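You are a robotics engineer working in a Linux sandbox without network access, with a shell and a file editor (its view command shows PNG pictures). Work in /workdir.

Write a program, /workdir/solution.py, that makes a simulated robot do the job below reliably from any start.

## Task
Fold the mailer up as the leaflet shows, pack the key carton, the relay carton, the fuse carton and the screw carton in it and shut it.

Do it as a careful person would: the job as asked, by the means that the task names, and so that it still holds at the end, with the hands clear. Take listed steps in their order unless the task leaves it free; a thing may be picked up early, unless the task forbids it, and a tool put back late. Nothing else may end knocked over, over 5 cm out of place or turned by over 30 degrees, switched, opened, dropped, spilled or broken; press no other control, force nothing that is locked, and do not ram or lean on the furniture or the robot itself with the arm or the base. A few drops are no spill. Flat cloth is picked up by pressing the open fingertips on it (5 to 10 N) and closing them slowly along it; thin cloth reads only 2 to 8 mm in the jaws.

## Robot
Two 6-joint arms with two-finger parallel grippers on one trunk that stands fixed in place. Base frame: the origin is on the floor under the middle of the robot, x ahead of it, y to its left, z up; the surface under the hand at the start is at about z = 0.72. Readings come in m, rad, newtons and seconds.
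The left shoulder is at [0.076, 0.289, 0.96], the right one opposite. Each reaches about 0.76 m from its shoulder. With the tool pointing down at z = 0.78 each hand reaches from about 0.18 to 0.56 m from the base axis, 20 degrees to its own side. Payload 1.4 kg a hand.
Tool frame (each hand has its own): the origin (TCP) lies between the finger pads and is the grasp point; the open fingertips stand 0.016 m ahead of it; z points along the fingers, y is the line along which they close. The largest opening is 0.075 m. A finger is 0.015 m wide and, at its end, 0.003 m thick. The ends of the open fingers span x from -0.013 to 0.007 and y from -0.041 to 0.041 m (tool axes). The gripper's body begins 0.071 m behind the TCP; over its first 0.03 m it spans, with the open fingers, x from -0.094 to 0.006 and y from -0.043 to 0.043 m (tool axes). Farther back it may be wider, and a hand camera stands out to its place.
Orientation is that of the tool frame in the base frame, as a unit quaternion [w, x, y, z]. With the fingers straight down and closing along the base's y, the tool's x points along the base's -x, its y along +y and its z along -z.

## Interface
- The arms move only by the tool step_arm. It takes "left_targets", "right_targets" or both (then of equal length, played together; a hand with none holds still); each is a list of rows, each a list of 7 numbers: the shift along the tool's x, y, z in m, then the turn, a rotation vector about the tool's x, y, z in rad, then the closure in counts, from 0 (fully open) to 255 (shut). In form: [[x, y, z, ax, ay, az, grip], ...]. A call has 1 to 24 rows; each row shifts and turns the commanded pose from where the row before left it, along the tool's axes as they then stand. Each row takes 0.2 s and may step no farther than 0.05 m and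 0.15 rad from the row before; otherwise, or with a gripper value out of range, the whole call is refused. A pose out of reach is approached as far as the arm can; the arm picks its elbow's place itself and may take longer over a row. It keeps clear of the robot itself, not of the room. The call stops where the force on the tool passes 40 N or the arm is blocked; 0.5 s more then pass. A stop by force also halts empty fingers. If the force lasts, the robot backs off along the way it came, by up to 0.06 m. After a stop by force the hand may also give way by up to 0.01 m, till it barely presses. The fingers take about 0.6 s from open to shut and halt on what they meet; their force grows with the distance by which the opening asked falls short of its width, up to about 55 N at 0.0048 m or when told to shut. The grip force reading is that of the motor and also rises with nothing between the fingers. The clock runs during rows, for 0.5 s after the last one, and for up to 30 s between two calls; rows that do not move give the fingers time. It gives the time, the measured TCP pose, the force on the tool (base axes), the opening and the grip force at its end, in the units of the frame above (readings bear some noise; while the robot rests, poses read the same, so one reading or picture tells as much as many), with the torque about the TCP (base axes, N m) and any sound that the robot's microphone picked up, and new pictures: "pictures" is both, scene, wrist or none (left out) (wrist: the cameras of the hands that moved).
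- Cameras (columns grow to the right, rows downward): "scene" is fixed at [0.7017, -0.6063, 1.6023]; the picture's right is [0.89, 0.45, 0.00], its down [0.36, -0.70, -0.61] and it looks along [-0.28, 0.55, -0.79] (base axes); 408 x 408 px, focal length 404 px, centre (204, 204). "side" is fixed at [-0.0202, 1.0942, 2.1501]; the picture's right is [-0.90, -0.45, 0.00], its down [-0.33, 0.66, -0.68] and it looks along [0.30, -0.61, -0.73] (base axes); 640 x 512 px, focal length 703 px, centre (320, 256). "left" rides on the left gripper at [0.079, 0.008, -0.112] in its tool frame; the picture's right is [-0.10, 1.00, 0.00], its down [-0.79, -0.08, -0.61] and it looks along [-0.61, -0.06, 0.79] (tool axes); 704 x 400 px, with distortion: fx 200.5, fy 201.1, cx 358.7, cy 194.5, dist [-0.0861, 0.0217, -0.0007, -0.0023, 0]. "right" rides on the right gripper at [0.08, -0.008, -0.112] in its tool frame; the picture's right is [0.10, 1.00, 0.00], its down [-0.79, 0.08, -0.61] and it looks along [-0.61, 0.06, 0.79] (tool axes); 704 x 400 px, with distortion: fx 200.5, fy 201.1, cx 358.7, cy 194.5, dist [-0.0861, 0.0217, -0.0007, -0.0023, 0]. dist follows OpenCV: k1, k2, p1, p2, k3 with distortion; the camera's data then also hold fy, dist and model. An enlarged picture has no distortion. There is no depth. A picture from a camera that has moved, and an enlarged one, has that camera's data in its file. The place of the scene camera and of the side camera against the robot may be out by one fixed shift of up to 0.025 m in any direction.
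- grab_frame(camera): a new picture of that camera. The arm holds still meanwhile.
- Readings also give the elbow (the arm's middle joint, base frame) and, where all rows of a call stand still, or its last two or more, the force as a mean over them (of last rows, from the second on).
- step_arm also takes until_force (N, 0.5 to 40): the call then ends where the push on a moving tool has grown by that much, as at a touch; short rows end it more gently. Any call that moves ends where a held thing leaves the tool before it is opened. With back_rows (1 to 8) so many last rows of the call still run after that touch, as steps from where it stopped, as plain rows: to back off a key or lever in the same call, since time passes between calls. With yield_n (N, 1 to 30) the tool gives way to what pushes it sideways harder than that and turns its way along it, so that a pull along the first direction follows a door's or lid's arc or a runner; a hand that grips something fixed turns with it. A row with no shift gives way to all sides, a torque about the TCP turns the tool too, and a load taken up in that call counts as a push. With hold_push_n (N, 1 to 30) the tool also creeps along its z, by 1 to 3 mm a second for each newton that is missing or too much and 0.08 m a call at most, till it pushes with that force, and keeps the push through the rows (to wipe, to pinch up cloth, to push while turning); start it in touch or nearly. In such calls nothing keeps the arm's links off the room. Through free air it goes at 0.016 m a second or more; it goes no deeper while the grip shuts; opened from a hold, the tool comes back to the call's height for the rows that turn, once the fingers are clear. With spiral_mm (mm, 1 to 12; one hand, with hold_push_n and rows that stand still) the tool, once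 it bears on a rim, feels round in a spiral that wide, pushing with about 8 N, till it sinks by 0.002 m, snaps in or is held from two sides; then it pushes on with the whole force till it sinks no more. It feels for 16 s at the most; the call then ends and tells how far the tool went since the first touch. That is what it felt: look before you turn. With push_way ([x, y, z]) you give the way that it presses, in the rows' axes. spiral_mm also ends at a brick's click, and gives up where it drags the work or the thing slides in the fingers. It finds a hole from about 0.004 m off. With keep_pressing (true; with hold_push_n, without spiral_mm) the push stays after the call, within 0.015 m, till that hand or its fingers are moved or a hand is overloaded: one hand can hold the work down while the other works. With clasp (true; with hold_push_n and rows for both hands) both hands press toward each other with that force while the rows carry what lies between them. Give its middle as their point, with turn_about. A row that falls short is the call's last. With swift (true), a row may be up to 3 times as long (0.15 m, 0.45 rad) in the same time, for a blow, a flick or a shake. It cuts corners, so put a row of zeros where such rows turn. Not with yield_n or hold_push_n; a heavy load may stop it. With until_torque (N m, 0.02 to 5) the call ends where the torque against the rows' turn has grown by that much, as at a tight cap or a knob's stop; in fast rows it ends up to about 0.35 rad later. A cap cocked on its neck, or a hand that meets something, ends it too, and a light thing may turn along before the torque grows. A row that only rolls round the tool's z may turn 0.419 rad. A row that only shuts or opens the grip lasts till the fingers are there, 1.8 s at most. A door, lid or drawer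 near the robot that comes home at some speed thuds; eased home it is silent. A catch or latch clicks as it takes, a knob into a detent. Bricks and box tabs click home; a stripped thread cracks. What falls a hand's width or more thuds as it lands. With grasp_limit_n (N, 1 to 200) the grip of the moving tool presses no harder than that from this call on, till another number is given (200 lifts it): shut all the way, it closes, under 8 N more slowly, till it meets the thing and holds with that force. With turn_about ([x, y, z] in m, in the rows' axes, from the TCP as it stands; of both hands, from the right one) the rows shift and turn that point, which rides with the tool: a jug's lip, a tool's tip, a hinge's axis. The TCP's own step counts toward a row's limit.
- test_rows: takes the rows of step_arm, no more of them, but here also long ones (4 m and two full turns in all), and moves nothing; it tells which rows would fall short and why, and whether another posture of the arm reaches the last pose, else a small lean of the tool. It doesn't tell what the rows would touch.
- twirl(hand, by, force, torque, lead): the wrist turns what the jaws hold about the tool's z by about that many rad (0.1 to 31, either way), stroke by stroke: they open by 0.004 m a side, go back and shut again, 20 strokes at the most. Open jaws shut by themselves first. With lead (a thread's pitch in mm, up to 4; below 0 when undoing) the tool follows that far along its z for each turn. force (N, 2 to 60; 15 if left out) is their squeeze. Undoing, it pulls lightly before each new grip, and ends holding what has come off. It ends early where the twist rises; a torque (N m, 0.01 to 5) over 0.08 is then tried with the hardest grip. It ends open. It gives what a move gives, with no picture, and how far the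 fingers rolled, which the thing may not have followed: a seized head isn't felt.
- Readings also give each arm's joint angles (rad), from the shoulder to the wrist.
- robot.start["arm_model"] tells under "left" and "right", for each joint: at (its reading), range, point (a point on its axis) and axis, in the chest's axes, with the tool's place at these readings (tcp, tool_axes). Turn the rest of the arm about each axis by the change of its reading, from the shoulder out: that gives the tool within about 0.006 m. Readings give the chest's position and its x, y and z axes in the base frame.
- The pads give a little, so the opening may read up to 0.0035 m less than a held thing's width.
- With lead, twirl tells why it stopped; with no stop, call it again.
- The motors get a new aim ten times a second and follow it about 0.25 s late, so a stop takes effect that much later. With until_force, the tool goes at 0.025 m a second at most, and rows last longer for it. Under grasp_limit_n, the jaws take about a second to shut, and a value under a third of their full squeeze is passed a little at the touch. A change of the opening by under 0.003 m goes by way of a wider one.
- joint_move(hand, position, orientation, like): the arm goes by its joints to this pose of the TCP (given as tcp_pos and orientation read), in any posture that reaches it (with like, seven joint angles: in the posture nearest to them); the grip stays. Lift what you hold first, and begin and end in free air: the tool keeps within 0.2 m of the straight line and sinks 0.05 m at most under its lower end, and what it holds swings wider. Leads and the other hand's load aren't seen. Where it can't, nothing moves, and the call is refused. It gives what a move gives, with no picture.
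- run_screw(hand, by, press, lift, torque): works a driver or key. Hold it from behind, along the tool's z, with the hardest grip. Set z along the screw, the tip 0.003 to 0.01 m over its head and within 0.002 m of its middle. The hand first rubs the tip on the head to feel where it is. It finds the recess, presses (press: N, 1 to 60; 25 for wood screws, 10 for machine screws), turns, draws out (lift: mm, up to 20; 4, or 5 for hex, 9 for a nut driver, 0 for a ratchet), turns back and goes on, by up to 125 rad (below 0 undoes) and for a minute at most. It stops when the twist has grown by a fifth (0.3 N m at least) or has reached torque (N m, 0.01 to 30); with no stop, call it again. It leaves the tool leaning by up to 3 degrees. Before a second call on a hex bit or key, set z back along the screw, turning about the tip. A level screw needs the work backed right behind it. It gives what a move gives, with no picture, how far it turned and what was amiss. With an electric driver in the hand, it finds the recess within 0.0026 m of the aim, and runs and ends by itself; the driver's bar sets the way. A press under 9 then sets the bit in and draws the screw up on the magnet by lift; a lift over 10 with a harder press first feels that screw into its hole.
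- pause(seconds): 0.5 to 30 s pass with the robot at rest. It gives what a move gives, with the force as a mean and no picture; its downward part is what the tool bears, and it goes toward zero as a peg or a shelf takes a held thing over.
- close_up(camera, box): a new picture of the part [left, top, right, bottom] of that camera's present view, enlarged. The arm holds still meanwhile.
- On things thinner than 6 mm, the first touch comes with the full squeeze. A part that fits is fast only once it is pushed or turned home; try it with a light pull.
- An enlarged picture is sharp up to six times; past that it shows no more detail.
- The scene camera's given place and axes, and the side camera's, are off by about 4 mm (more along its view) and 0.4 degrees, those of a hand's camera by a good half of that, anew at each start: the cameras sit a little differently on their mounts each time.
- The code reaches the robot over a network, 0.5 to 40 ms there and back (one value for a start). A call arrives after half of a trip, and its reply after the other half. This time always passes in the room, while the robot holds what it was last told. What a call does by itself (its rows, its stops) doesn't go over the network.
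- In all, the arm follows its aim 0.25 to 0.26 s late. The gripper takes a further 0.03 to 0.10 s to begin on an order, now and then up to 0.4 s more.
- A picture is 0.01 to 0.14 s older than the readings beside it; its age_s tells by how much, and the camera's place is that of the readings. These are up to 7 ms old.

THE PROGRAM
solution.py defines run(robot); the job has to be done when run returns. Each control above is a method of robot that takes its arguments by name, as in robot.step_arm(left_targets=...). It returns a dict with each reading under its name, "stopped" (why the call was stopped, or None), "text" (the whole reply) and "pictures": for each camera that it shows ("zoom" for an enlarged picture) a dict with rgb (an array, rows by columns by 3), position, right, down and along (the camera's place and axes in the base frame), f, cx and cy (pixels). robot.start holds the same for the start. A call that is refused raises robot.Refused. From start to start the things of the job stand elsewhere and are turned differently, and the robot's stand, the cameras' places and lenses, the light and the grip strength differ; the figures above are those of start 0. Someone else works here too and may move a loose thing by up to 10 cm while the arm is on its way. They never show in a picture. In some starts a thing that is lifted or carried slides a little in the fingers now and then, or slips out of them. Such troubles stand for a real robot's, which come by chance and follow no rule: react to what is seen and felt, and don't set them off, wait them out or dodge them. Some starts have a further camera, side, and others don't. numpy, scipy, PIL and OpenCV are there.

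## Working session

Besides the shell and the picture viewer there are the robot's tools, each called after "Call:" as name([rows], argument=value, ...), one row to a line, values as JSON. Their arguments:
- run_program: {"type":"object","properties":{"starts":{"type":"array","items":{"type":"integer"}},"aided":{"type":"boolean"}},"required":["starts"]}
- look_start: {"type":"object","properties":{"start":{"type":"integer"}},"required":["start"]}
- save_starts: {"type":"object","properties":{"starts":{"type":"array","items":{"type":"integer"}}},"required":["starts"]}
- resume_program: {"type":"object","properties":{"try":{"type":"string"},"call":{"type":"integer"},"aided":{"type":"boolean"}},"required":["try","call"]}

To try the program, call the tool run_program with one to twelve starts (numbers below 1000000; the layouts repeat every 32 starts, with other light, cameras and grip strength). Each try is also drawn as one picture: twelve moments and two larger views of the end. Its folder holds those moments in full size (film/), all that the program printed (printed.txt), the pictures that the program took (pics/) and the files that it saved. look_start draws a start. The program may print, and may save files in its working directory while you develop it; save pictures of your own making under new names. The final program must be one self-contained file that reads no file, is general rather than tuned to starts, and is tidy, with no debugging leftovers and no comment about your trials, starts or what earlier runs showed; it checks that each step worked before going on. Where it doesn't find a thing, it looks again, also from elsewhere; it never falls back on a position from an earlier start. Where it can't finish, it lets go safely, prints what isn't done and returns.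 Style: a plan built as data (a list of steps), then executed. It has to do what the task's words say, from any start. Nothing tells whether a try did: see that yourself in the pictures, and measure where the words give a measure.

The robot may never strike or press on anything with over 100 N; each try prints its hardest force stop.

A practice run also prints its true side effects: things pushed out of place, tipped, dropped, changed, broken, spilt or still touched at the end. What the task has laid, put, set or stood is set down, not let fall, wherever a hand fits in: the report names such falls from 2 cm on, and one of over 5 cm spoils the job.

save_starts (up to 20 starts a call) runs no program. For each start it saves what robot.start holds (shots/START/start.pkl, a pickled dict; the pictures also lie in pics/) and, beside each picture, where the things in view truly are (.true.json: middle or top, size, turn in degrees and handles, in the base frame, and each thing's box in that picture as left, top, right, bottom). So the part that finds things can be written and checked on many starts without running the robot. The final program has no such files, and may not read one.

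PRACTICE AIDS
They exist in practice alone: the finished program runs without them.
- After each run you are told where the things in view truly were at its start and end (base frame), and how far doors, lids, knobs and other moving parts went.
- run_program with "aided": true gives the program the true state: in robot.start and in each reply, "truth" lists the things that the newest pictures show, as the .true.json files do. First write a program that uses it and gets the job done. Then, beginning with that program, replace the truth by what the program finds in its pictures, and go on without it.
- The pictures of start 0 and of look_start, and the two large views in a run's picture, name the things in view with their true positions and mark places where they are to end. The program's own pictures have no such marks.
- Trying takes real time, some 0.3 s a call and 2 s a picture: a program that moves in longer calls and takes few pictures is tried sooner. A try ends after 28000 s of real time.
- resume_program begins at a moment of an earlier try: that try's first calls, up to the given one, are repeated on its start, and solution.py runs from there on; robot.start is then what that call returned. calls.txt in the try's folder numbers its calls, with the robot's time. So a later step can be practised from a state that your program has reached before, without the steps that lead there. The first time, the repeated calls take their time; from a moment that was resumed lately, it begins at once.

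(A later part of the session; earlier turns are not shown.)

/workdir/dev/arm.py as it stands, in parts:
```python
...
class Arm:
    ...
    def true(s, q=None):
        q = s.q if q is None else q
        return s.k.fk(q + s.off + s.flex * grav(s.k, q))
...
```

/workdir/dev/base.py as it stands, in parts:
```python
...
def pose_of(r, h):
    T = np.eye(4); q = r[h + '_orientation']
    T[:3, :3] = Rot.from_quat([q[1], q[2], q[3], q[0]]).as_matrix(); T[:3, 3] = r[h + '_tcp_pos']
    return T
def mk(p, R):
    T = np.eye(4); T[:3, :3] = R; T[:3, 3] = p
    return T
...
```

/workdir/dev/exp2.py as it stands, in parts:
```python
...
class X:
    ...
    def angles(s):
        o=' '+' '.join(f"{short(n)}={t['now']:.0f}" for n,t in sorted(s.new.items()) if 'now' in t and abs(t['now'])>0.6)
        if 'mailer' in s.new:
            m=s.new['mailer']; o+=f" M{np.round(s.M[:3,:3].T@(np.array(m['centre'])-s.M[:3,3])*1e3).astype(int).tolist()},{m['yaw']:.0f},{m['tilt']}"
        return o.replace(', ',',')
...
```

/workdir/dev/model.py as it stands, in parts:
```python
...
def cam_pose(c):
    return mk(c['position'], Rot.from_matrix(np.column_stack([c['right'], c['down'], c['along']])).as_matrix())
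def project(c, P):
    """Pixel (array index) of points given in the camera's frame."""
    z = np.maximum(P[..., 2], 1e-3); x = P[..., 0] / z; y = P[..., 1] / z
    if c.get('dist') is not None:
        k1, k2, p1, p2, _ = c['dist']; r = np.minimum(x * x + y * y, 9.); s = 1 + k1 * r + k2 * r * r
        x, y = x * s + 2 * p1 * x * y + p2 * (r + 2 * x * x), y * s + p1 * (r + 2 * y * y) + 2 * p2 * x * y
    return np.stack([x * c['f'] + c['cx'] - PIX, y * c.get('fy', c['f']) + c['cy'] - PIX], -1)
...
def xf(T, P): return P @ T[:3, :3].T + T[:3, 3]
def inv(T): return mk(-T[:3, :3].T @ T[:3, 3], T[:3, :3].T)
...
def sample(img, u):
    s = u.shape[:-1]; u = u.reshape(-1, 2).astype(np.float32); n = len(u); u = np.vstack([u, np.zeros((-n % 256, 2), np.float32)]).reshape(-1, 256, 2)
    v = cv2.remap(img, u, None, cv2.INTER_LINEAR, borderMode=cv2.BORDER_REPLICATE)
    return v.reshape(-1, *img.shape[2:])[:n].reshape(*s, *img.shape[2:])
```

View /workdir/v/a.png

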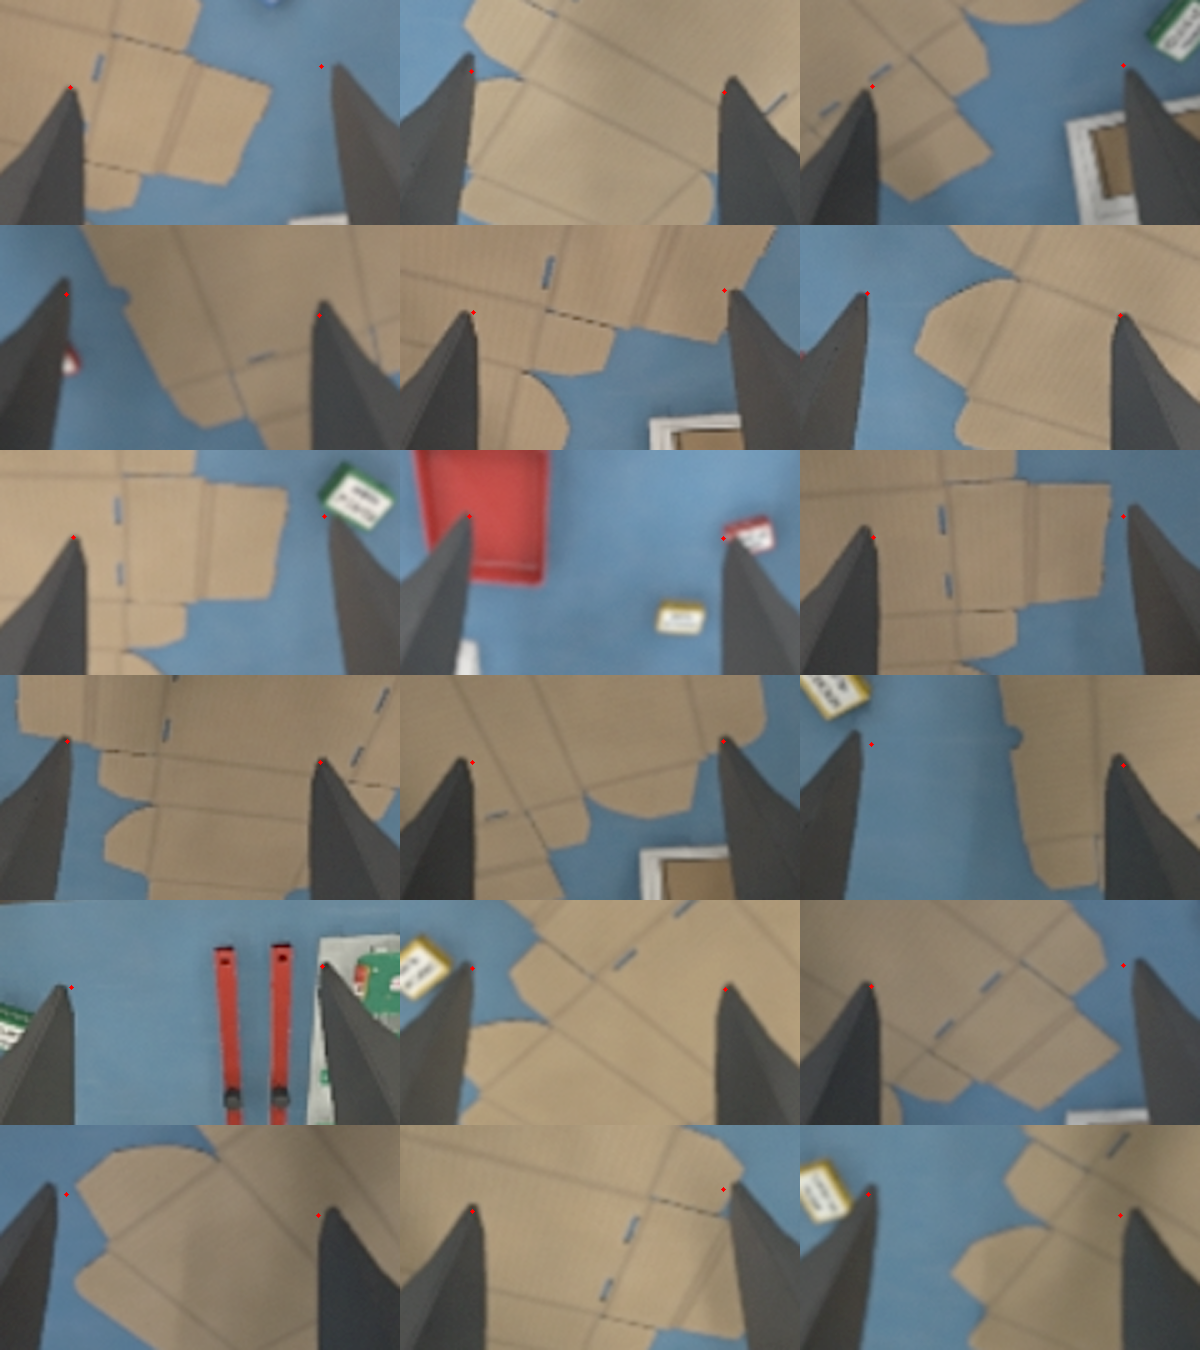

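```bash
cd /workdir/dev; cat > t2.py <<'E'
from model import *
from scipy.optimize import least_squares
D=[]
for s in range(32):
    st=pickle.load(open(f'/workdir/shots/{s}/start.pkl','rb'))
    for h in('left','right'):
        c=st['pictures'][h]; D.append((h,c,inv(pose_of(st,h))@cam_pose(c),st[h+'_finger_gap']))
MT={}
for h in('left','right'):
    Ts=np.array([d[2] for d in D if d[0]==h]); R=Rot.from_matrix(Ts[:,:3,:3]); MT[h]=mk(Ts[:,:3,3].mean(0),R.mean().as_matrix())
    print(h,MT[h][:3,3]*1e3,Ts[:,:3,3].std(0)*1e3,R.mean().as_euler('xyz',degrees=True),np.mean([d[3] for d in D if d[0]==h]))
print({(d[1]['f'],d[1]['cx']) for d in D})
def outline(p,s,g=37.5):
    V=np.array([[3,p[0],-8],[3,p[1],4],[3,p[2],p[3]],[3,p[4],16],[p[5],0,16],[p[6],0,6],[p[7],0,-6]])
    V[:,1]=s*(V[:,1]+g); P=[];T=[]
    for a,b,n in zip(V,V[1:],(5,5,3,3,5,5)):
        for t in(np.arange(n)+.5)/n: P.append(a+(b-a)*t);T.append(s*(b-a))
    return np.array(P)/1e3,np.array(T)/1e3
def geom(p,d,t):
    h,c,_,g=d; P,T=map(np.vstack,zip(*[outline(p,s) for s in(1,-1)])); C=inv(MT[h]); u=project(c,xf(C,P-t)); v=project(c,xf(C,P-t+T*.01))-u; v/=np.linalg.norm(v,axis=1)[:,None]
    return u,np.c_[-v[:,1],v[:,0]]
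def strength(img,u,n): return np.linalg.norm(sample(img,u+n)-sample(img,u-n),axis=-1)
p=np.array([9.,6,3,15,.5,-8,-16,-26]); ts=np.zeros((64,3))
IM=[cv2.GaussianBlur(d[1]['rgb'].astype(np.float32),(0,0),.6) for d in D]
for it in range(4):
    obs=[]
    for i,d in enumerate(D):
        img=IM[i]
        if it<2:
            u,n=geom(p,d,np.zeros(3)); sh=np.mgrid[-12:12.1:1,-12:12.1:1].reshape(2,-1).T; tg=[]
            for k in(slice(0,26),slice(26,52)):
                U=u[k][None]+sh[:,None]; inn=sample(img,U-1.5*n[k]); out=sample(img,U+1.5*n[k])
                sc=np.minimum(np.linalg.norm(out-inn,axis=-1),60)-2*np.maximum(np.ptp(inn,axis=-1)-20,0)
                tg.append(u[k]+sh[sc.sum(1).argmax()])
            tg=np.vstack(tg); ts[i]=least_squares(lambda t:(geom(p,d,t/1e3)[0]-tg).ravel(),np.zeros(3)).x/1e3
        u,n=geom(p,d,ts[i]); s=np.arange(-2.5,2.51,.1); g=strength(img,u[:,None]+n[:,None]*s[None,:,None],n[:,None]*.7); k=g.argmax(1)
        ok=(g.max(1)>15)&(k>0)&(k<50); tg=(u*n).sum(1)+s[k]
        f=lambda t,p=p:((geom(p,d,t/1e3)[0]*n).sum(1)-tg)*ok
        ts[i]=least_squares(f,ts[i]*1e3,loss='cauchy',f_scale=.5).x/1e3; obs.append((n,tg,ok))
    ts-=np.median(ts,0) if it else 0
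    def F(q): return np.concatenate([((geom(q[:8],d,ts[i])[0]*o[0]).sum(1)-o[1])*o[2] for i,(d,o) in enumerate(zip(D,obs))])
    r=least_squares(F,p,loss='cauchy',f_scale=.5); p=r.x
    print(np.round(p,1),np.median(np.abs(F(p))),ts[::2].mean(0)*1e3,ts[1::2].mean(0)*1e3,ts.std(0)*1e3)
print(np.round(ts[[20,21,54,55]]*1e3,1))
for n in(10,27):
    cal=pickle.load(open(f'cal{n}.pkl','rb')); print(n,[np.round(cal[h][2][:3,3]*1e3,1) for h in cal])
ims=[]
for i in range(12):
    im=cv2.resize(D[i][1]['rgb'][140:230,280:440],None,fx=2.5,fy=2.5,interpolation=cv2.INTER_CUBIC)
    for u in geom(p,D[i],ts[i])[0]: cv2.circle(im,tuple(np.round((u+.5-[280,140])*2.5-.5).astype(int).tolist()),1,(255,0,0),-1)
    ims.append(im)
o=np.vstack([np.hstack(ims[i:i+3]) for i in range(0,12,3)])
cv2.imwrite('/workdir/v/a.png',(255*(o[:,:,::-1]/255.)**.7).astype('uint8'))
E
python3 t2.py
```

```text
left [  79.5523    7.7871 -112.3511] [0.1973 0.2146 0.1736] [-37.7607   0.0018  95.5945] 0.07506874999999999
right [  79.5229   -7.7091 -110.9195] [0.6158 0.7043 0.2629] [-37.7227   0.0159  84.4246] 0.075009375
{(200.5, 358.7)}
[  7.5   5.4   2.9  17.3   0.2  -6.9 -15.9 -24.8] 0.16461020517593283 [-1.7867 -0.0528  1.7418] [-2.1695  0.0104 -0.3597] [1.9942 1.2526 2.7518]
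[  9.1   7.    3.8  21.5   0.1  -4.8 -13.9 -22.9] 0.21672169734307545 [ 0.0828 -0.0898  1.6454] [-0.2693 -0.0126 -0.4583] [1.9443 1.2487 2.741 ]
[  9.1   7.    3.6  21.9   0.1  -4.8 -14.  -23.1] 0.1966257020277169 [ 0.001  -0.064   1.5706] [-0.3758 -0.1433 -0.548 ] [1.9834 1.2611 2.7519]
[  9.1   7.    3.6  22.1   0.   -4.7 -14.  -23. ] 0.20452385091996916 [ 0.0654 -0.0661  1.5924] [-0.3125 -0.137  -0.5189] [1.9751 1.2622 2.7497]
[[ 2.2  2.3 -1.3]
 [-0.  -1.3 -0.4]
 [-0.6  0.6  4.9]
 [-2.4  1.8  2.4]]
10 [array([-0.2,  3.1,  0.6]), array([2.6, 0.4, 3.9])]
27 [array([-2.7,  0.5,  4.7]), array([-0.7,  2.7,  4.2])]
```

View /workdir/v/a.png

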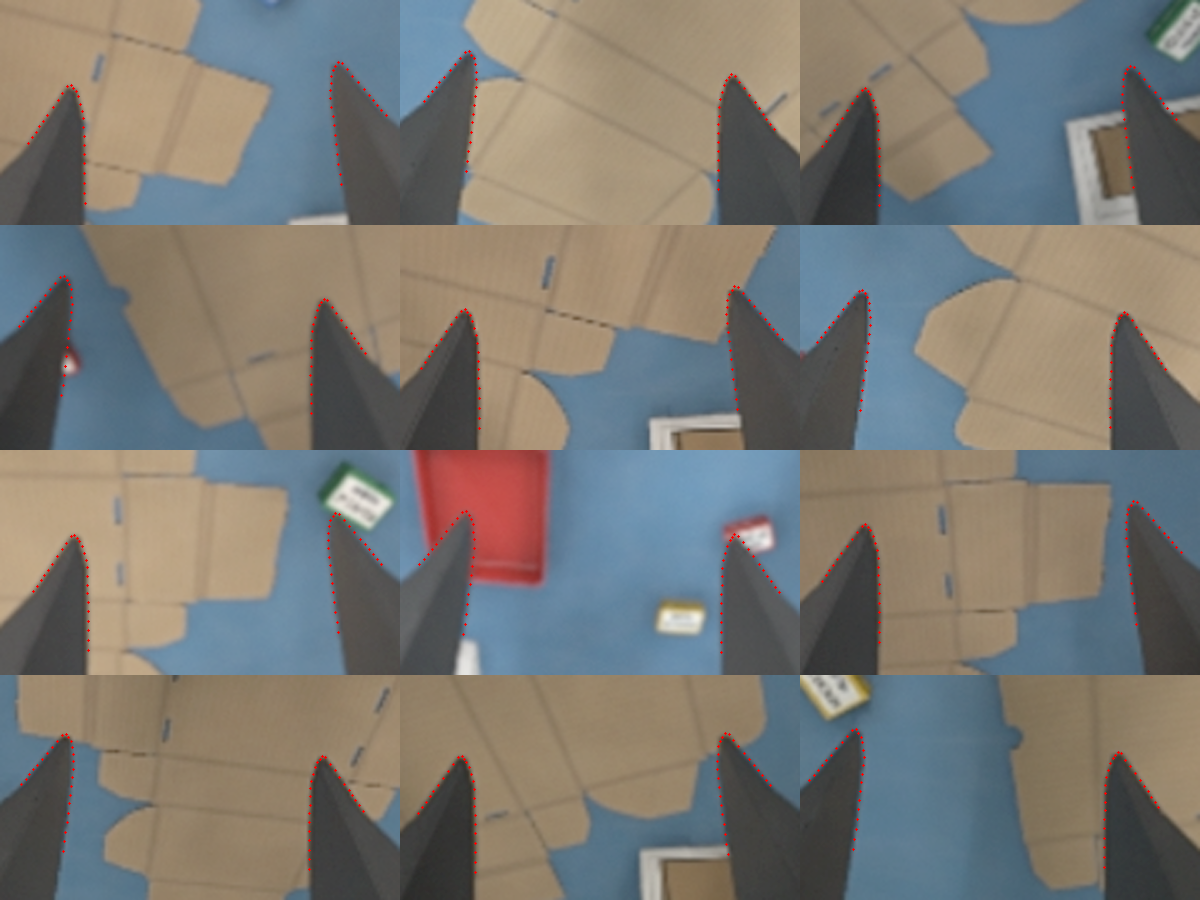

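```bash
mkdir -p /workdir/src; cd /workdir/src; cat > p1_geom.py <<'E'
import cv2
import numpy as np
from scipy.optimize import least_squares
from scipy.spatial.transform import Rotation

# ---------------------------------------------------------------- geometry

HANDS = ('left', 'right')
BENCH = 720.0


def sin(a):
    return np.sin(np.radians(a))


def cos(a):
    return np.cos(np.radians(a))


def unit(v):
    v = np.asarray(v, float)
    return v / (np.linalg.norm(v, axis=-1, keepdims=True) + 1e-12)


def turn(axis, degrees):
    return Rotation.from_rotvec(unit(axis) * np.radians(degrees)).as_matrix()


def frame(p=(0, 0, 0), R=np.eye(3)):
    T = np.eye(4)
    T[:3, :3], T[:3, 3] = R, p
    return T


def flat_frame(x, y, yaw, z=BENCH):
    return frame((x, y, z), turn((0, 0, 1), yaw))


def yaw_of(T):
    return np.degrees(np.arctan2(T[1, 0], T[0, 0]))


def wrap(a, period=360):
    return (a + period / 2) % period - period / 2


def inv(T):
    return frame(-T[:3, :3].T @ T[:3, 3], T[:3, :3].T)


def apply(T, P):
    return np.asarray(P, float) @ T[:3, :3].T + T[:3, 3]


def twist(v):
    return frame(v[:3], Rotation.from_rotvec(v[3:6]).as_matrix())


def untwist(T):
    return np.r_[T[:3, 3], Rotation.from_matrix(T[:3, :3]).as_rotvec()]


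def blend(A, B, t):
    return A @ twist(untwist(inv(A) @ B) * t)


def tool(z, fin):
    """Orientation with the fingers along z and their fins (the tool's -x) toward `fin`."""
    z = unit(z)
    x = unit(z * (z @ fin) - np.asarray(fin, float))
    return np.column_stack([x, np.cross(z, x), z])


def leaning(tilt, toward, fin):
    """Fingers `tilt` degrees off straight down, tips toward heading `toward`, fins toward heading `fin`."""
    return turn((sin(toward), -cos(toward), 0), tilt) @ tool((0, 0, -1), (cos(fin), sin(fin), 0))

E
cat > p2_arm.py <<'E'
# ---------------------------------------------------------------- arms

JOINTS = [0, 1, 3, 4, 5, 6]
STIFFNESS = np.array([80, 80, 80, 10, 10, 10]) * 1e3      # N mm / rad
FLEX = np.array([.5, .5, 4, 4, 4, 4]) * 1e-6              # rad / N mm, beyond the encoders
DRAG = np.array([4, 13, 8, 6, 8, 6]) * 1e-3               # rad by which friction holds a joint back
LINK_MASS = np.array([1.3, 1, .45, .4, .65])
OPEN = 75.0
TIP = np.array([1., 0, 16])


def read_pose(reply, hand):
    w, x, y, z = reply[hand + '_orientation']
    return frame(np.array(reply[hand + '_tcp_pos']) * 1e3, Rotation.from_quat([x, y, z, w]).as_matrix())


class Arm:
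    """One arm: its kinematics, what calibration adds to them, and the command that it holds."""

    def __init__(self, start, hand):
        model, chest = start['arm_model'][hand], np.array(start['chest position'])
        self.hand, self.side = hand, 1 if hand == 'right' else -1
        self.at, self.range = np.array(model['at'])[JOINTS], np.array(model['range'])[JOINTS]
        self.points, self.axes = (np.array(model['point'])[JOINTS] + chest) * 1e3, unit(np.array(model['axis'])[JOINTS])
        self.home = frame((np.array(model['tcp']) + chest) * 1e3, Rotation.from_matrix(np.array(model['tool_axes']).T).as_matrix())
        self.skew = [np.cross(np.eye(3), a) for a in self.axes]
        self.nominal_mount = frame((79.5, -7.75 * self.side, -111.3),
                                   Rotation.from_euler('xyz', (-37.74, 0, 90 - 5.585 * self.side), degrees=True).as_matrix())
        self.mount, self.offset, self.flex = self.nominal_mount, np.zeros(6), FLEX
        self.drag, self.bias, self.way = DRAG, np.zeros(6), np.zeros(6)
        self.opening, self.tip = OPEN, TIP
        self.read(start)
        self.restart(start)

    def read(self, reply):
        self.q = np.array(reply[self.hand + '_joint angles'])[JOINTS]
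        self.gap = reply[self.hand + '_finger_gap'] * 1e3
        self.force = np.array(reply.get(self.hand + '_mean force', reply[self.hand + '_force']))

    def restart(self, reply):
        """Take up the command from where the arm stands."""
        self.sent, self.aim, self.goal, self.push = read_pose(reply, self.hand), self.pose(), self.q.copy(), np.zeros(3)

    def chain(self, q):
        R, p, axes, points = np.eye(3), np.zeros(3), [], []
        for d, axis, point, K in zip(q - self.at, self.axes, self.points, self.skew):
            axes.append(R @ axis)
            points.append(R @ point + p)
            R = R @ (np.eye(3) + np.sin(d) * K + (1 - np.cos(d)) * K @ K)
            p = points[-1] - R @ point
        return frame(p, R) @ self.home, np.array(axes), np.array(points)

    def jacobian(self, q):
        T, axes, points = self.chain(q)
        return T, np.vstack([np.cross(axes, T[:3, 3] - points).T, axes.T])

    def gravity(self, q):
        T, A, P = self.chain(q)
        centres = np.array([(P[1] + P[2]) / 2, (P[2] + P[3]) / 2, P[4], P[5], apply(T, (-40, 0, -80))])
        levers = np.array([np.zeros(3)] + [LINK_MASS[j - 1:] @ (centres[j - 1:] - P[j]) for j in range(1, 6)])
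        return 9.81 * (A[:, 1] * levers[:, 0] - A[:, 0] * levers[:, 1])

    def pose(self):
        """Where the tool truly is."""
        return self.chain(self.q + self.offset + self.flex * self.gravity(self.q))[0]

    def solve(self, T, q):
        """Readings at which the tool is truly at T, and the miss in mm."""
        q = q + self.offset
        for _ in range(40):
            A, J = self.jacobian(q)
            e = np.r_[T[:3, 3] - A[:3, 3], Rotation.from_matrix(T[:3, :3] @ A[:3, :3].T).as_rotvec() * 200]
            if np.abs(e).max() < .05:
                break
            J[3:] *= 200
            d = J.T @ np.linalg.solve(J @ J.T + 100 * np.eye(6), e)
            q = q + d * min(1, .5 / np.abs(d).max())
        return q - self.offset - self.flex * self.gravity(q), np.abs(e).max()

    def room(self, q):
        """How far, in rad, the joints are from their stops and the elbow from straight."""
        return min((q - self.range[:, 0]).min(), (self.range[:, 1] - q).min(), q[2] - .4)

    def reach(self, T):
        q, miss = self.solve(T, self.at)
        return self.room(q) if miss < 1 else -1 - miss / 100

    def command(self, T, push):
        """The pose to send so that the soft joints bring the tool to T with its tip pushing so."""
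        q, _ = self.solve(T, self.goal)
        self.way, self.goal = np.clip(self.way + (q - self.goal) / .002, -1, 1), q
        A, J = self.jacobian(q)
        torque = J.T @ np.r_[push, np.cross(A[:3, :3] @ self.tip, push)]
        return self.chain(q + self.way * self.drag + self.bias + torque * (1 / STIFFNESS + self.flex))[0]

E
cat > p3_mailer.py <<'E'
# ---------------------------------------------------------------- the mailer
# Its frame: the origin under the middle of the floor, x to the right, y toward the lid.

CARD = 2.8


def mirrored(outline):
    return [(-x, y) for x, y in outline][::-1]


def make_panels():
    """name: (parent, a point of the crease, its direction, outline on the flat blank)."""
    def whole(half):
        return half + mirrored(half)
    ear = [(100, 64.3), (153, 64.3), (157, 68.3), (157, 106), (133, 119.3), (100, 121.7)]
    panels = {
        'floor': (None, None, None, whole([(103.2, -61.5), (103.2, 61.5)])),
        'front': ('floor', (0, -61.5), (-1, 0), whole([(0, -114), (7, -117), (10, -124), (100, -124), (100, -61.5)])[1:]),
        'back': ('floor', (0, 61.5), (1, 0), whole([(100, 61.5), (100, 124.4)])),
        'lid': ('back', (0, 124.4), (1, 0), whole([(92.4, 124.4), (92.4, 244.1)])),
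        'tuck': ('lid', (0, 244.1), (1, 0), whole([(87.3, 244.1), (87.3, 278), (84.5, 288), (77, 296.5), (65, 300)]))}
    for name, parent, outline in (
            ('front ear', 'front', [(x, -y) for x, y in ear][::-1]),
            ('back ear', 'back', ear),
            ('wing', 'lid', [(92.4, 126.7), (106, 130.4), (119, 138.8), (131, 154), (145.4, 176.5), (145.4, 218), (92.4, 236.6)]),
            ('outer', 'floor', [(103.2, -62.7), (166.4, -62.7), (166.4, 62.7), (103.2, 62.7)]),
            ('top', '{} outer', [(166.4, -58.7), (173.2, -58.4), (173.2, 58.4), (166.4, 58.7)]),
            ('inner', '{} top', [(173.2, -58.4), (233.4, -55.7), (233.4, 55.7), (173.2, 58.4)])):
        for side, hand in zip((-1, 1), HANDS):
            panels[f'{hand} {name}'] = (parent.format(hand), (side * outline[0][0], 0), (0, -side),
                                        outline if side > 0 else mirrored(outline))
    return panels


PANELS = make_panels()
NAMES = list(PANELS)
SLOTS = [[(x + dx, y + dy) for dx, dy in ((-2.1, -12.7), (-2.1, 12.7), (2.1, 12.7), (2.1, -12.7))]
         for x in (-96.5, 96.5) for y in (-31.8, 31.8)]


def panel_frames(angles):
    """For each panel, the motion from the flat blank to its place with the creases at these angles."""
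    frames = {'floor': np.eye(4)}
    for name, (parent, point, way, _) in list(PANELS.items())[1:]:
        a, K, c = angles.get(name, 0), np.array([[0, 0, way[1]], [0, 0, -way[0]], [-way[1], way[0], 0]]), np.array([*point, CARD / 2])
        R = np.eye(3) + sin(a) * K + (1 - cos(a)) * K @ K
        frames[name] = frames[parent] @ frame(c - R @ c, R)
    return frames


def on_crease(name, m):
    for child, (parent, point, way, outline) in list(PANELS.items())[1:]:
        k = 0 if way[1] else 1
        span = [v[1 - k] for v in outline if v[k] == point[k]]
        if name in (child, parent) and abs(m[k] - point[k]) < .01 and min(span) <= m[1 - k] <= max(span):
            return True
    return False


def make_edges(step=4):
    """Points along all outlines: panel, x, y, direction, whether on a crease."""
    rows = []
    for i, name in enumerate(NAMES):
        for loop in [PANELS[name][3]] + (SLOTS if name == 'floor' else []):
            for a, b in zip(np.array(loop, float), np.roll(loop, -1, 0)):
                n = int(np.linalg.norm(b - a) / step)
                for t in (np.arange(n) + .5) / max(n, 1):
                    m = a + (b - a) * t
                    if abs(m[0]) > 233 and 19 < abs(m[1]) < 44:
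                        m[0] = np.copysign(236.3, m[0])
                    rows.append([i, *m, *unit(b - a), on_crease(name, m)])
    return np.array(rows)


EDGES = make_edges()

E
cat > p4_see.py <<'E'
# ---------------------------------------------------------------- pictures


class View:
    """A picture with its camera; `pose` is the camera's place in the base frame."""

    def __init__(self, picture, arm=None):
        self.arm, self.rgb = arm, picture['rgb']
        self.image = cv2.GaussianBlur(self.rgb.astype(np.float32), (0, 0), .6)
        self.focal = np.array([picture['f'], picture.get('fy', picture['f'])])
        self.centre = np.array([picture['cx'], picture['cy']]) - .5
        self.dist = picture.get('dist')
        if arm:
            self.q, self.gap, self.pose = arm.q, arm.gap, arm.pose() @ arm.mount
        else:
            axes = np.column_stack([picture['right'], picture['down'], picture['along']])
            self.pose = frame(np.array(picture['position']) * 1e3, Rotation.from_matrix(axes).as_matrix())

    def project(self, P):
        """Pixels of points given in the camera's frame."""
        x, y = np.moveaxis(np.clip(P[..., :2] / np.maximum(P[..., 2:], 1), -3, 3), -1, 0)
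        if self.dist is not None:
            k1, k2, p1, p2 = self.dist[:4]
            r = x * x + y * y
            s = 1 + k1 * r + k2 * r * r
            x, y = x * s + 2 * p1 * x * y + p2 * (r + 2 * x * x), y * s + p1 * (r + 2 * y * y) + 2 * p2 * x * y
        return np.stack([x, y], -1) * self.focal + self.centre

    def holds(self, P, border=3):
        u = self.project(P)
        return (P[..., 2] > 20) & (u > border).all(-1) & (u < np.array(self.rgb.shape[1::-1]) - 1 - border).all(-1)

    def sample(self, u):
        flat = u.reshape(-1, 2).astype(np.float32)
        padded = np.vstack([flat, np.zeros((-len(flat) % 256 + 256, 2), np.float32)]).reshape(-1, 256, 2)
        values = cv2.remap(self.image, padded, None, cv2.INTER_LINEAR, borderMode=cv2.BORDER_REPLICATE)
        return values.reshape(-1, 3)[:len(flat)].reshape(*u.shape[:-1], 3)

    def outline(self, P, D):
        """Pixels and picture normals of edge points P with directions D, in the camera's frame."""
        u = self.project(P)
        t = unit(self.project(P + D * .1) - u)
        return u, np.stack([-t[..., 1], t[..., 0]], -1)


def warmth(rgb):
    """Above 0 on card, below 0 on the bench."""
    return (rgb[..., 0] - rgb[..., 2]) / (rgb.sum(-1) + 30)


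def is_card(rgb):
    r, g, b = np.moveaxis(rgb, -1, 0)
    return (warmth(rgb) > .07) & (g - b > .25 * (r - b)) & (g - b < .85 * (r - b))


def find_blank(views, near=None):
    """Match the blank's shape to the card and bench colours of the views, laid out on the bench."""
    cell, half = (5, 64) if near is None else (3, 106)
    centre, span = (np.array([400, -80]), 70) if near is None else (near[:2, 3], 22)
    grid = np.moveaxis(np.mgrid[-span - half:span + half + 1, -span - half:span + half + 1], 0, -1) * cell + centre
    points = np.dstack([grid, np.full(grid.shape[:2], BENCH + CARD)])
    votes = np.zeros(grid.shape[:2], np.float32)
    for view in views:
        P = apply(inv(view.pose), points)
        rgb = view.sample(view.project(P))
        votes += view.holds(P) * (is_card(rgb) * 1. - (warmth(rgb) < -.06))
    best = []
    for yaw in np.arange(-180, 180, 3) if near is None else yaw_of(near) + np.arange(-10, 11):
        shape = np.zeros((2 * half + 1,) * 2, np.uint8)
        for panel in PANELS.values():
            corners = np.array(panel[3]) @ turn((0, 0, 1), yaw)[:2, :2].T / cell + half
            cv2.fillPoly(shape, [np.round(corners[:, ::-1] * 16).astype(np.int32)], 1, shift=4)
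        rim = cv2.dilate(shape, np.ones((int(50 / cell) | 1,) * 2)) - shape
        score = cv2.matchTemplate(np.clip(votes, -1, 1), shape - rim.astype(np.float32), cv2.TM_CCORR) / shape.sum()
        i, j = np.unravel_index(score.argmax(), score.shape)
        best.append((score[i, j], *(centre + (np.array([i, j]) - span) * cell), yaw))
    score, x, y, yaw = max(best)
    return flat_frame(x, y, yaw), score


def fit_flat(view, place):
    """The flat blank's pose in the camera's frame, its information matrix and the number of edge points found."""
    cut = EDGES[EDGES[:, 5] == 0]
    P, D = np.c_[cut[:, 1:3], np.full(len(cut), CARD)], np.c_[cut[:, 3:5], np.zeros(len(cut))]
    T = inv(view.pose) @ place
    for radius in (20, 14, 10, 6, 4, 3, 2, 2):
        u, n = view.outline(apply(T, P), D @ T[:3, :3].T)
        s = np.arange(-radius - 3, radius + 3.01, .5)
        v = view.sample(u[:, None] + n[:, None] * s[:, None])
        drop = v[:, 4:-8, 0] - v[:, 8:-4, 0]
        edge = is_card(v[:, 2:-10]) & ((warmth(v[:, 12:]) < -.05) | (radius < 5) & (v[:, 9:-3, 0] < .6 * v[:, 2:-10, 0]))
        score = drop * edge * np.exp(-.35 * (s[6:-6] / radius) ** 2)
        k, rows = score.argmax(1), np.arange(len(P))
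        found = (score[rows, k] > 15) & (k > 0) & (k < score.shape[1] - 1) & view.holds(apply(T, P))
        if found.sum() < 40:
            return T, np.zeros((6, 6)), 0
        k = np.clip(k, 1, score.shape[1] - 2)
        a, b, c = drop[rows, k - 1], drop[rows, k], drop[rows, k + 1]
        target = (u * n).sum(1) + s[6:-6][k] + .5 * np.clip(.5 * (a - c) / (a - 2 * b + c - 1e-6), -1, 1)

        def miss(A):
            return ((view.project(apply(A, P)) * n).sum(1) - target)[found]
        for _ in range(3):
            r = miss(T)
            J = np.stack([(miss(twist(e * 1e-4) @ T) - r) * 1e4 for e in np.eye(6)], 1)
            weight = 1 / (1 + (r / max(.5, radius / 3)) ** 2)
            info = J.T @ (J * weight[:, None])
            T = twist(-np.linalg.solve(info + np.diag([1e-2] * 3 + [1e2] * 3), J.T @ (weight * r))) @ T
    return T, info, int((np.abs(r) < .7).sum())


FINGER_OUTLINE = np.array([(3, 9.1, -8), (3, 7, 4), (3, 3.6, 22), (3, 0, 16), (-4.7, 0, 16), (-14, 0, 6), (-23, 0, -6)])


def sight_fingers(view):
    """How far the camera sits from its nominal place on the hand, from the outline of the open fingers."""
    t = (np.arange(5)[:, None, None] + .5) / 5
    steps = np.diff(FINGER_OUTLINE, axis=0)
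    P, D = (FINGER_OUTLINE[:-1] + t * steps + (0, OPEN / 2, 0)).reshape(-1, 3), np.tile(steps, (5, 1))
    P, D = np.vstack([P, P * (1, -1, 1)]), unit(np.vstack([D, D * (-1, 1, -1)]))
    T = inv(view.arm.nominal_mount)

    def outline(shift):
        return view.outline(apply(T, P - shift), D @ T[:3, :3].T)
    u, n = outline(np.zeros(3))
    shifts = np.mgrid[-13:14, -13:14].reshape(2, -1).T
    inside, outside = (view.sample(u + shifts[:, None] + k * n) for k in (-1.5, 1.5))
    score = np.minimum(np.linalg.norm(outside - inside, axis=-1), 60) - 2 * np.maximum(np.ptp(inside, axis=-1) - 20, 0)
    target = u + np.repeat(shifts[score.reshape(len(shifts), 2, -1).sum(2).argmax(0)], len(P) // 2, 0)
    shift = least_squares(lambda d: (outline(d)[0] - target).ravel(), np.zeros(3)).x
    s = np.arange(-2.5, 2.51, .1)
    for _ in range(2):
        u, n = outline(shift)
        line = u[:, None] + n[:, None] * s[:, None]
        contrast = np.linalg.norm(view.sample(line + .7 * n[:, None]) - view.sample(line - .7 * n[:, None]), axis=-1)
        target, found = (u * n).sum(1) + s[contrast.argmax(1)], contrast.max(1) > 15
        shift = least_squares(lambda d: ((outline(d)[0] * n).sum(1) - target) * found, shift, loss='cauchy', f_scale=.5).x
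    return shift


def calibrate(arms, sights, place):
    """Fit both arms' joint offsets, flex and camera mounts, and the blank's place, to sights of the flat blank."""
    fingers = {h: np.median([sight_fingers(v) for v, _, _ in sights if v.arm is arms[h]], 0) for h in HANDS}
    floor = np.diag(np.r_[[.4] * 3, [.002] * 3] ** 2)
    terms = [(v, T, v.arm.gravity(v.q), np.linalg.cholesky(np.linalg.inv(np.linalg.inv(info) + floor)).T) for v, T, info in sights]
    spread = np.r_[[.03] * 6, [1e-6] * 6, [.4] * 3, [.004] * 3]

    def unpack(x):
        sets = {}
        for h, p in zip(HANDS, x[3:].reshape(2, -1) * spread):
            nominal = arms[h].nominal_mount
            sets[h] = p[:6], FLEX + p[6:12], frame(nominal[:3, 3] + fingers[h] + p[12:15], nominal[:3, :3]) @ twist(np.r_[0, 0, 0, p[15:]])
        return place @ flat_frame(*x[:3], z=0), sets

    def misses(x):
        M, sets = unpack(x)
        out = [x[3:], x[:3] / (20, 20, 5)]
        for view, T, load, root in terms:
            offset, flex, mount = sets[view.arm.hand]
            out.append(root @ untwist(inv(view.arm.chain(view.q + offset + flex * load)[0] @ mount) @ M @ inv(T)))
        return np.concatenate(out)
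    fit = least_squares(misses, np.zeros(39), loss='soft_l1', f_scale=2, max_nfev=15)
    place, sets = unpack(fit.x)
    for h in HANDS:
        arms[h].offset, arms[h].flex, arms[h].mount = sets[h]
    return place, np.sqrt(np.mean(fit.fun[39:] ** 2))

E
cat > /workdir/dev/lib.py <<'E'
import sys,glob,pickle,time,json
for _f in sorted(glob.glob('/workdir/src/p*.py')): exec(compile(open(_f).read(),_f,'exec'),globals())
np.set_printoptions(precision=2, suppress=True, linewidth=200)
def load(s): return pickle.load(open(f'/workdir/shots/{s}/start.pkl','rb'))
def truth(s):
    th={}
    for f in glob.glob(f'/workdir/shots/{s}/pics/*.true.json'):
        for t in json.load(open(f))['things']: th[t['name']]=t
    return th
def grid(ims,cols,name='/workdir/v/a.png',sc=1):
    H=max(i.shape[0] for i in ims); W=max(i.shape[1] for i in ims); o=np.zeros((H*((len(ims)+cols-1)//cols),W*cols,3),np.uint8)
    for k,i in enumerate(ims): o[k//cols*H:k//cols*H+i.shape[0],k%cols*W:k%cols*W+i.shape[1]]=i
    if sc!=1: o=cv2.resize(o,None,fx=sc,fy=sc,interpolation=cv2.INTER_AREA)
    cv2.imwrite(name,o[:,:,::-1])
E
cd /workdir/dev; cat > t3.py <<'E'
from lib import *
for s in range(32):
    st=load(s); arms={h:Arm(st,h) for h in HANDS}; t0=time.time()
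    V={n:View(p,arms.get(n)) for n,p in st['pictures'].items() if n!='side'}
    M,sc=find_blank(V.values()); m=truth(s)['mailer']; G=flat_frame(*np.array(m['centre'][:2])*1e3,m['yaw']); d=inv(G)@M
    o=f"{s} {sc:.2f} {d[:2,3].round()} {yaw_of(d):.0f} {time.time()-t0:.1f}s"
    for h in HANDS:
        N,sc=find_blank([V[h]],M); T,info,n=fit_flat(V[h],N); e=untwist(inv(G)@V[h].pose@T)
        o+=f" | {sc:.2f} n{n} {e[:3].round()} {np.degrees(e[3:]).round(1)}"
    if s==0: A0=arms
    q=np.array([.5,.6,1.2,1.,1.2,1.]); o+=f" fk{untwist(inv(A0['left'].chain(q)[0])@arms['left'].chain(q)[0])[:3].round(1)}"
    print(o)
E
python3 t3.py
```

```text
0 1.18 [ 6. -1.] 2 0.3s | 1.06 n342 [ 2. -1.  1.] [-0.1 -1.8  2.1] | 1.06 n353 [ 11. -11. -11.] [-1.8 -1.7 -0.9] fk[0. 0. 0.]
1 1.20 [-2. -1.] 4 0.2s | 1.17 n335 [ 2. -1.  0.] [-0.3  2.5  4.3] | 1.05 n346 [-2. -6. -9.] [-1.9 -0.2 -0.5] fk[-0.   0.3 -0. ]
2 1.20 [  3. -13.] 3 0.2s | 1.03 n395 [-12. -10.  -9.] [-1.5  2.5  0.5] | 1.13 n389 [  3. -19.  -2.] [-0.9  0.8  4.4] fk[-0.  0. -0.]
3 1.14 [ 2. -6.] 2 0.2s | 0.99 n323 [ 3. -1. -1.] [-0.  -1.7  2. ] | 1.00 n308 [ -7. -27.  -5.] [-4.2 -0.1  0. ] fk[-0.   0.1  0.2]
4 1.10 [ 12. -15.] -1 0.2s | 0.85 n332 [33. -2. 13.] [ 2.6 -4.2  0.5] | 0.87 n348 [ 23. -23. -22.] [-4.3 -2.8  0.7] fk[0.1 0.3 0.1]
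5 1.18 [-2. -9.] 2 0.2s | 1.03 n362 [-17.  18. -18.] [ 2.6  2.8 -0.9] | 1.02 n331 [-3. -3. -7.] [-1.2 -1.2  1.2] fk[-0.1  0.2  0.1]
6 0.94 [-23. -24.] -15 0.2s | 0.76 n295 [  7. -20. -27.] [-2.9  0.3 -0.1] | 0.80 n305 [ 10. -26. -11.] [-2.6 -1.6  4.5] fk[-0.3  0.2 -0. ]
7 1.21 [ 17. -20.] -1 0.2s | 0.98 n354 [  0. -22.  -8.] [-2.7 -0.  -2.2] | 1.09 n385 [ 23. -22.   1.] [-3.8 -3.   0.3] fk[-0.1  0.3 -0.2]
8 1.13 [ 6. -7.] -1 0.2s | 0.93 n296 [-15.  -8.  -8.] [-0.7  0.8  3.4] | 1.05 n343 [  8. -13. -10.] [-1.4 -1.5  0.3] fk[-0.   0.4 -0.2]
9 1.14 [-17. -25.] 1 0.2s | 0.98 n296 [  2. -39.  -4.] [-5.6  0.7 -1.1] | 0.98 n339 [-19. -20.  -4.] [-1.1  1.8  2.3] fk[-0.2  0.1  0. ]
10 1.22 [ 6. -5.] 1 0.2s | 0.98 n323 [ 5. -5. -6.] [-0.5 -1.   1.6] | 1.04 n350 [-1.  7. -3.] [ 1.4  0.  -2.6] fk[-0.1  0.1  0. ]
11 1.16 [ 15. -13.] -3 0.2s | 1.15 n401 [ 11. -19.   2.] [ 0.7 -1.5 -4.6] | 0.96 n364 [  3.  -1. -13.] [ 0.3 -1.1 -0.3] fk[-0.1  0.3  0. ]
12 1.00 [ -1. -14.] -1 0.2s | 0.90 n337 [  5. -24. -19.] [-2.3  0.8 -0.9] | 0.84 n282 [ 13. -13. -11.] [-1.4 -2.6  0.1] fk[-0.1  0.1  0. ]
13 1.24 [5. 3.] -0 0.2s | 0.99 n373 [ 7. 12.  2.] [3.2 0.2 0.3] | 1.02 n308 [ 23.  -4. -12.] [-1.1 -3.  -1.6] fk[-0.1  0.3  0.3]
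14 1.27 [-15. -12.] -1 0.2s | 0.95 n317 [-13. -10. -13.] [-1.6  1.2  2.9] | 1.11 n319 [-10. -14.   5.] [0.1 2.1 0.7] fk[-0.   0.1  0.1]
15 1.13 [-9.  5.] -0 0.2s | 0.92 n338 [-31. -23.  -8.] [-4.2  4.7 -2.5] | 1.03 n290 [-9. 13.  5.] [-0.9  2.  -2.7] fk[-0.1  0.4  0.2]
16 1.23 [-21.  -4.] -2 0.2s | 0.96 n349 [-29. -11. -18.] [-2.   4.2 -2.3] | 1.13 n340 [-15.  -4.  -2.] [1.  2.7 0.3] fk[-0.3  0.1 -0. ]
17 1.22 [0. 5.] 1 0.2s | 1.07 n366 [ -2.   5. -13.] [1.2 0.9 0.7] | 0.97 n311 [  1. -12.  -7.] [-1.5 -0.5 -0.8] fk[0.  0.4 0.1]
18 1.20 [ 4. -7.] 0 0.2s | 0.99 n301 [ -2. -21.  -7.] [-2.5 -0.1 -1.1] | 1.16 n346 [-0. -6. -1.] [-1.2  0.4 -0.6] fk[-0.1  0.2  0.1]
19 1.16 [-10.   9.] 0 0.2s | 0.91 n364 [-41. -23. -22.] [-4.8  4.2  1.3] | 1.13 n355 [-13.   7.   1.] [ 2.5  2.2 -0.7] fk[-0.   0.3 -0.1]
20 1.17 [21. -3.] 5 0.2s | 0.95 n346 [15. -3.  5.] [-0.4 -3.9  4.2] | 0.86 n249 [  4. -21.  -8.] [-0.7 -0.7  1.6] fk[0.2 0.2 0.1]
21 1.22 [-8. -6.] 1 0.2s | 0.90 n346 [-20.  -8. -14.] [-2.6  2.5  2.3] | 1.11 n307 [-11.  -7.   6.] [-1.7  1.7 -0.1] fk[ 0.1  0.2 -0.1]
22 1.17 [ 3. -8.] 4 0.2s | 1.09 n364 [-0. -6. -6.] [-1.8 -1.7  5.6] | 1.15 n383 [-14.   4.   6.] [ 0.5  2.4 -2.9] fk[ 0.   0.3 -0. ]
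23 1.18 [  2. -20.] -1 0.2s | 0.98 n314 [ -6.   1. -16.] [-1.   0.6  1.2] | 1.05 n343 [  0. -10.  -7.] [-4.4  0.5 -5. ] fk[-0.1  0.1 -0.1]
24 1.02 [-2. -7.] -0 0.2s | 0.91 n312 [ 4. -8. -7.] [-1.9 -0.4  0.6] | 0.99 n304 [ 8. -8. -7.] [ 0.9 -0.   2.2] fk[-0.4  0.2  0.2]
25 1.20 [ 8. -9.] -1 0.2s | 1.06 n331 [  4. -10.  -3.] [-0.8 -0.4  0.1] | 0.94 n354 [ 24.   6. -21.] [-1.3 -4.7 -3.4] fk[-0.   0.1  0. ]
26 1.12 [ 10. -18.] 1 0.2s | 1.02 n352 [ -1. -17.  -6.] [-2.7 -0.2  0.5] | 1.02 n372 [ 19. -27.  -5.] [-4.4 -2.2  2.1] fk[ 0.1  0.3 -0. ]
27 1.23 [12.  8.] 1 0.2s | 1.10 n348 [ 1. 13. 11.] [-0.6 -1.7  2.5] | 0.99 n353 [10. -5. -5.] [-1.1 -1.  -3.1] fk[-0.2  0.3  0.2]
28 1.14 [-5. -8.] 4 0.2s | 1.00 n334 [-21.  -6.  -9.] [-2.9  1.1  4.9] | 1.12 n355 [ -5. -22.  -4.] [-1.1  0.5  3.7] fk[0.  0.1 0.1]
29 1.02 [ -1. -15.] -2 0.2s | 0.63 n299 [-45. -12. -39.] [-5.7  3.   3.4] | 0.96 n359 [ -5. -23. -11.] [-3.6  1.4  1.2] fk[-0.   0.1 -0. ]
30 1.20 [-4.  7.] -0 0.2s | 1.06 n338 [4. 1. 6.] [-1.2  0.4  3. ] | 1.06 n363 [11. 10.  4.] [ 2.6 -3.2 -3.1] fk[-0.   0.1 -0.2]
31 1.21 [ -5. -11.] 2 0.2s | 0.99 n338 [  1. -16.  -9.] [-2.1 -0.5  0.2] | 1.14 n335 [-12.  -5.   7.] [1.3 2.3 2. ] fk[-0.   0.2 -0. ]
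```

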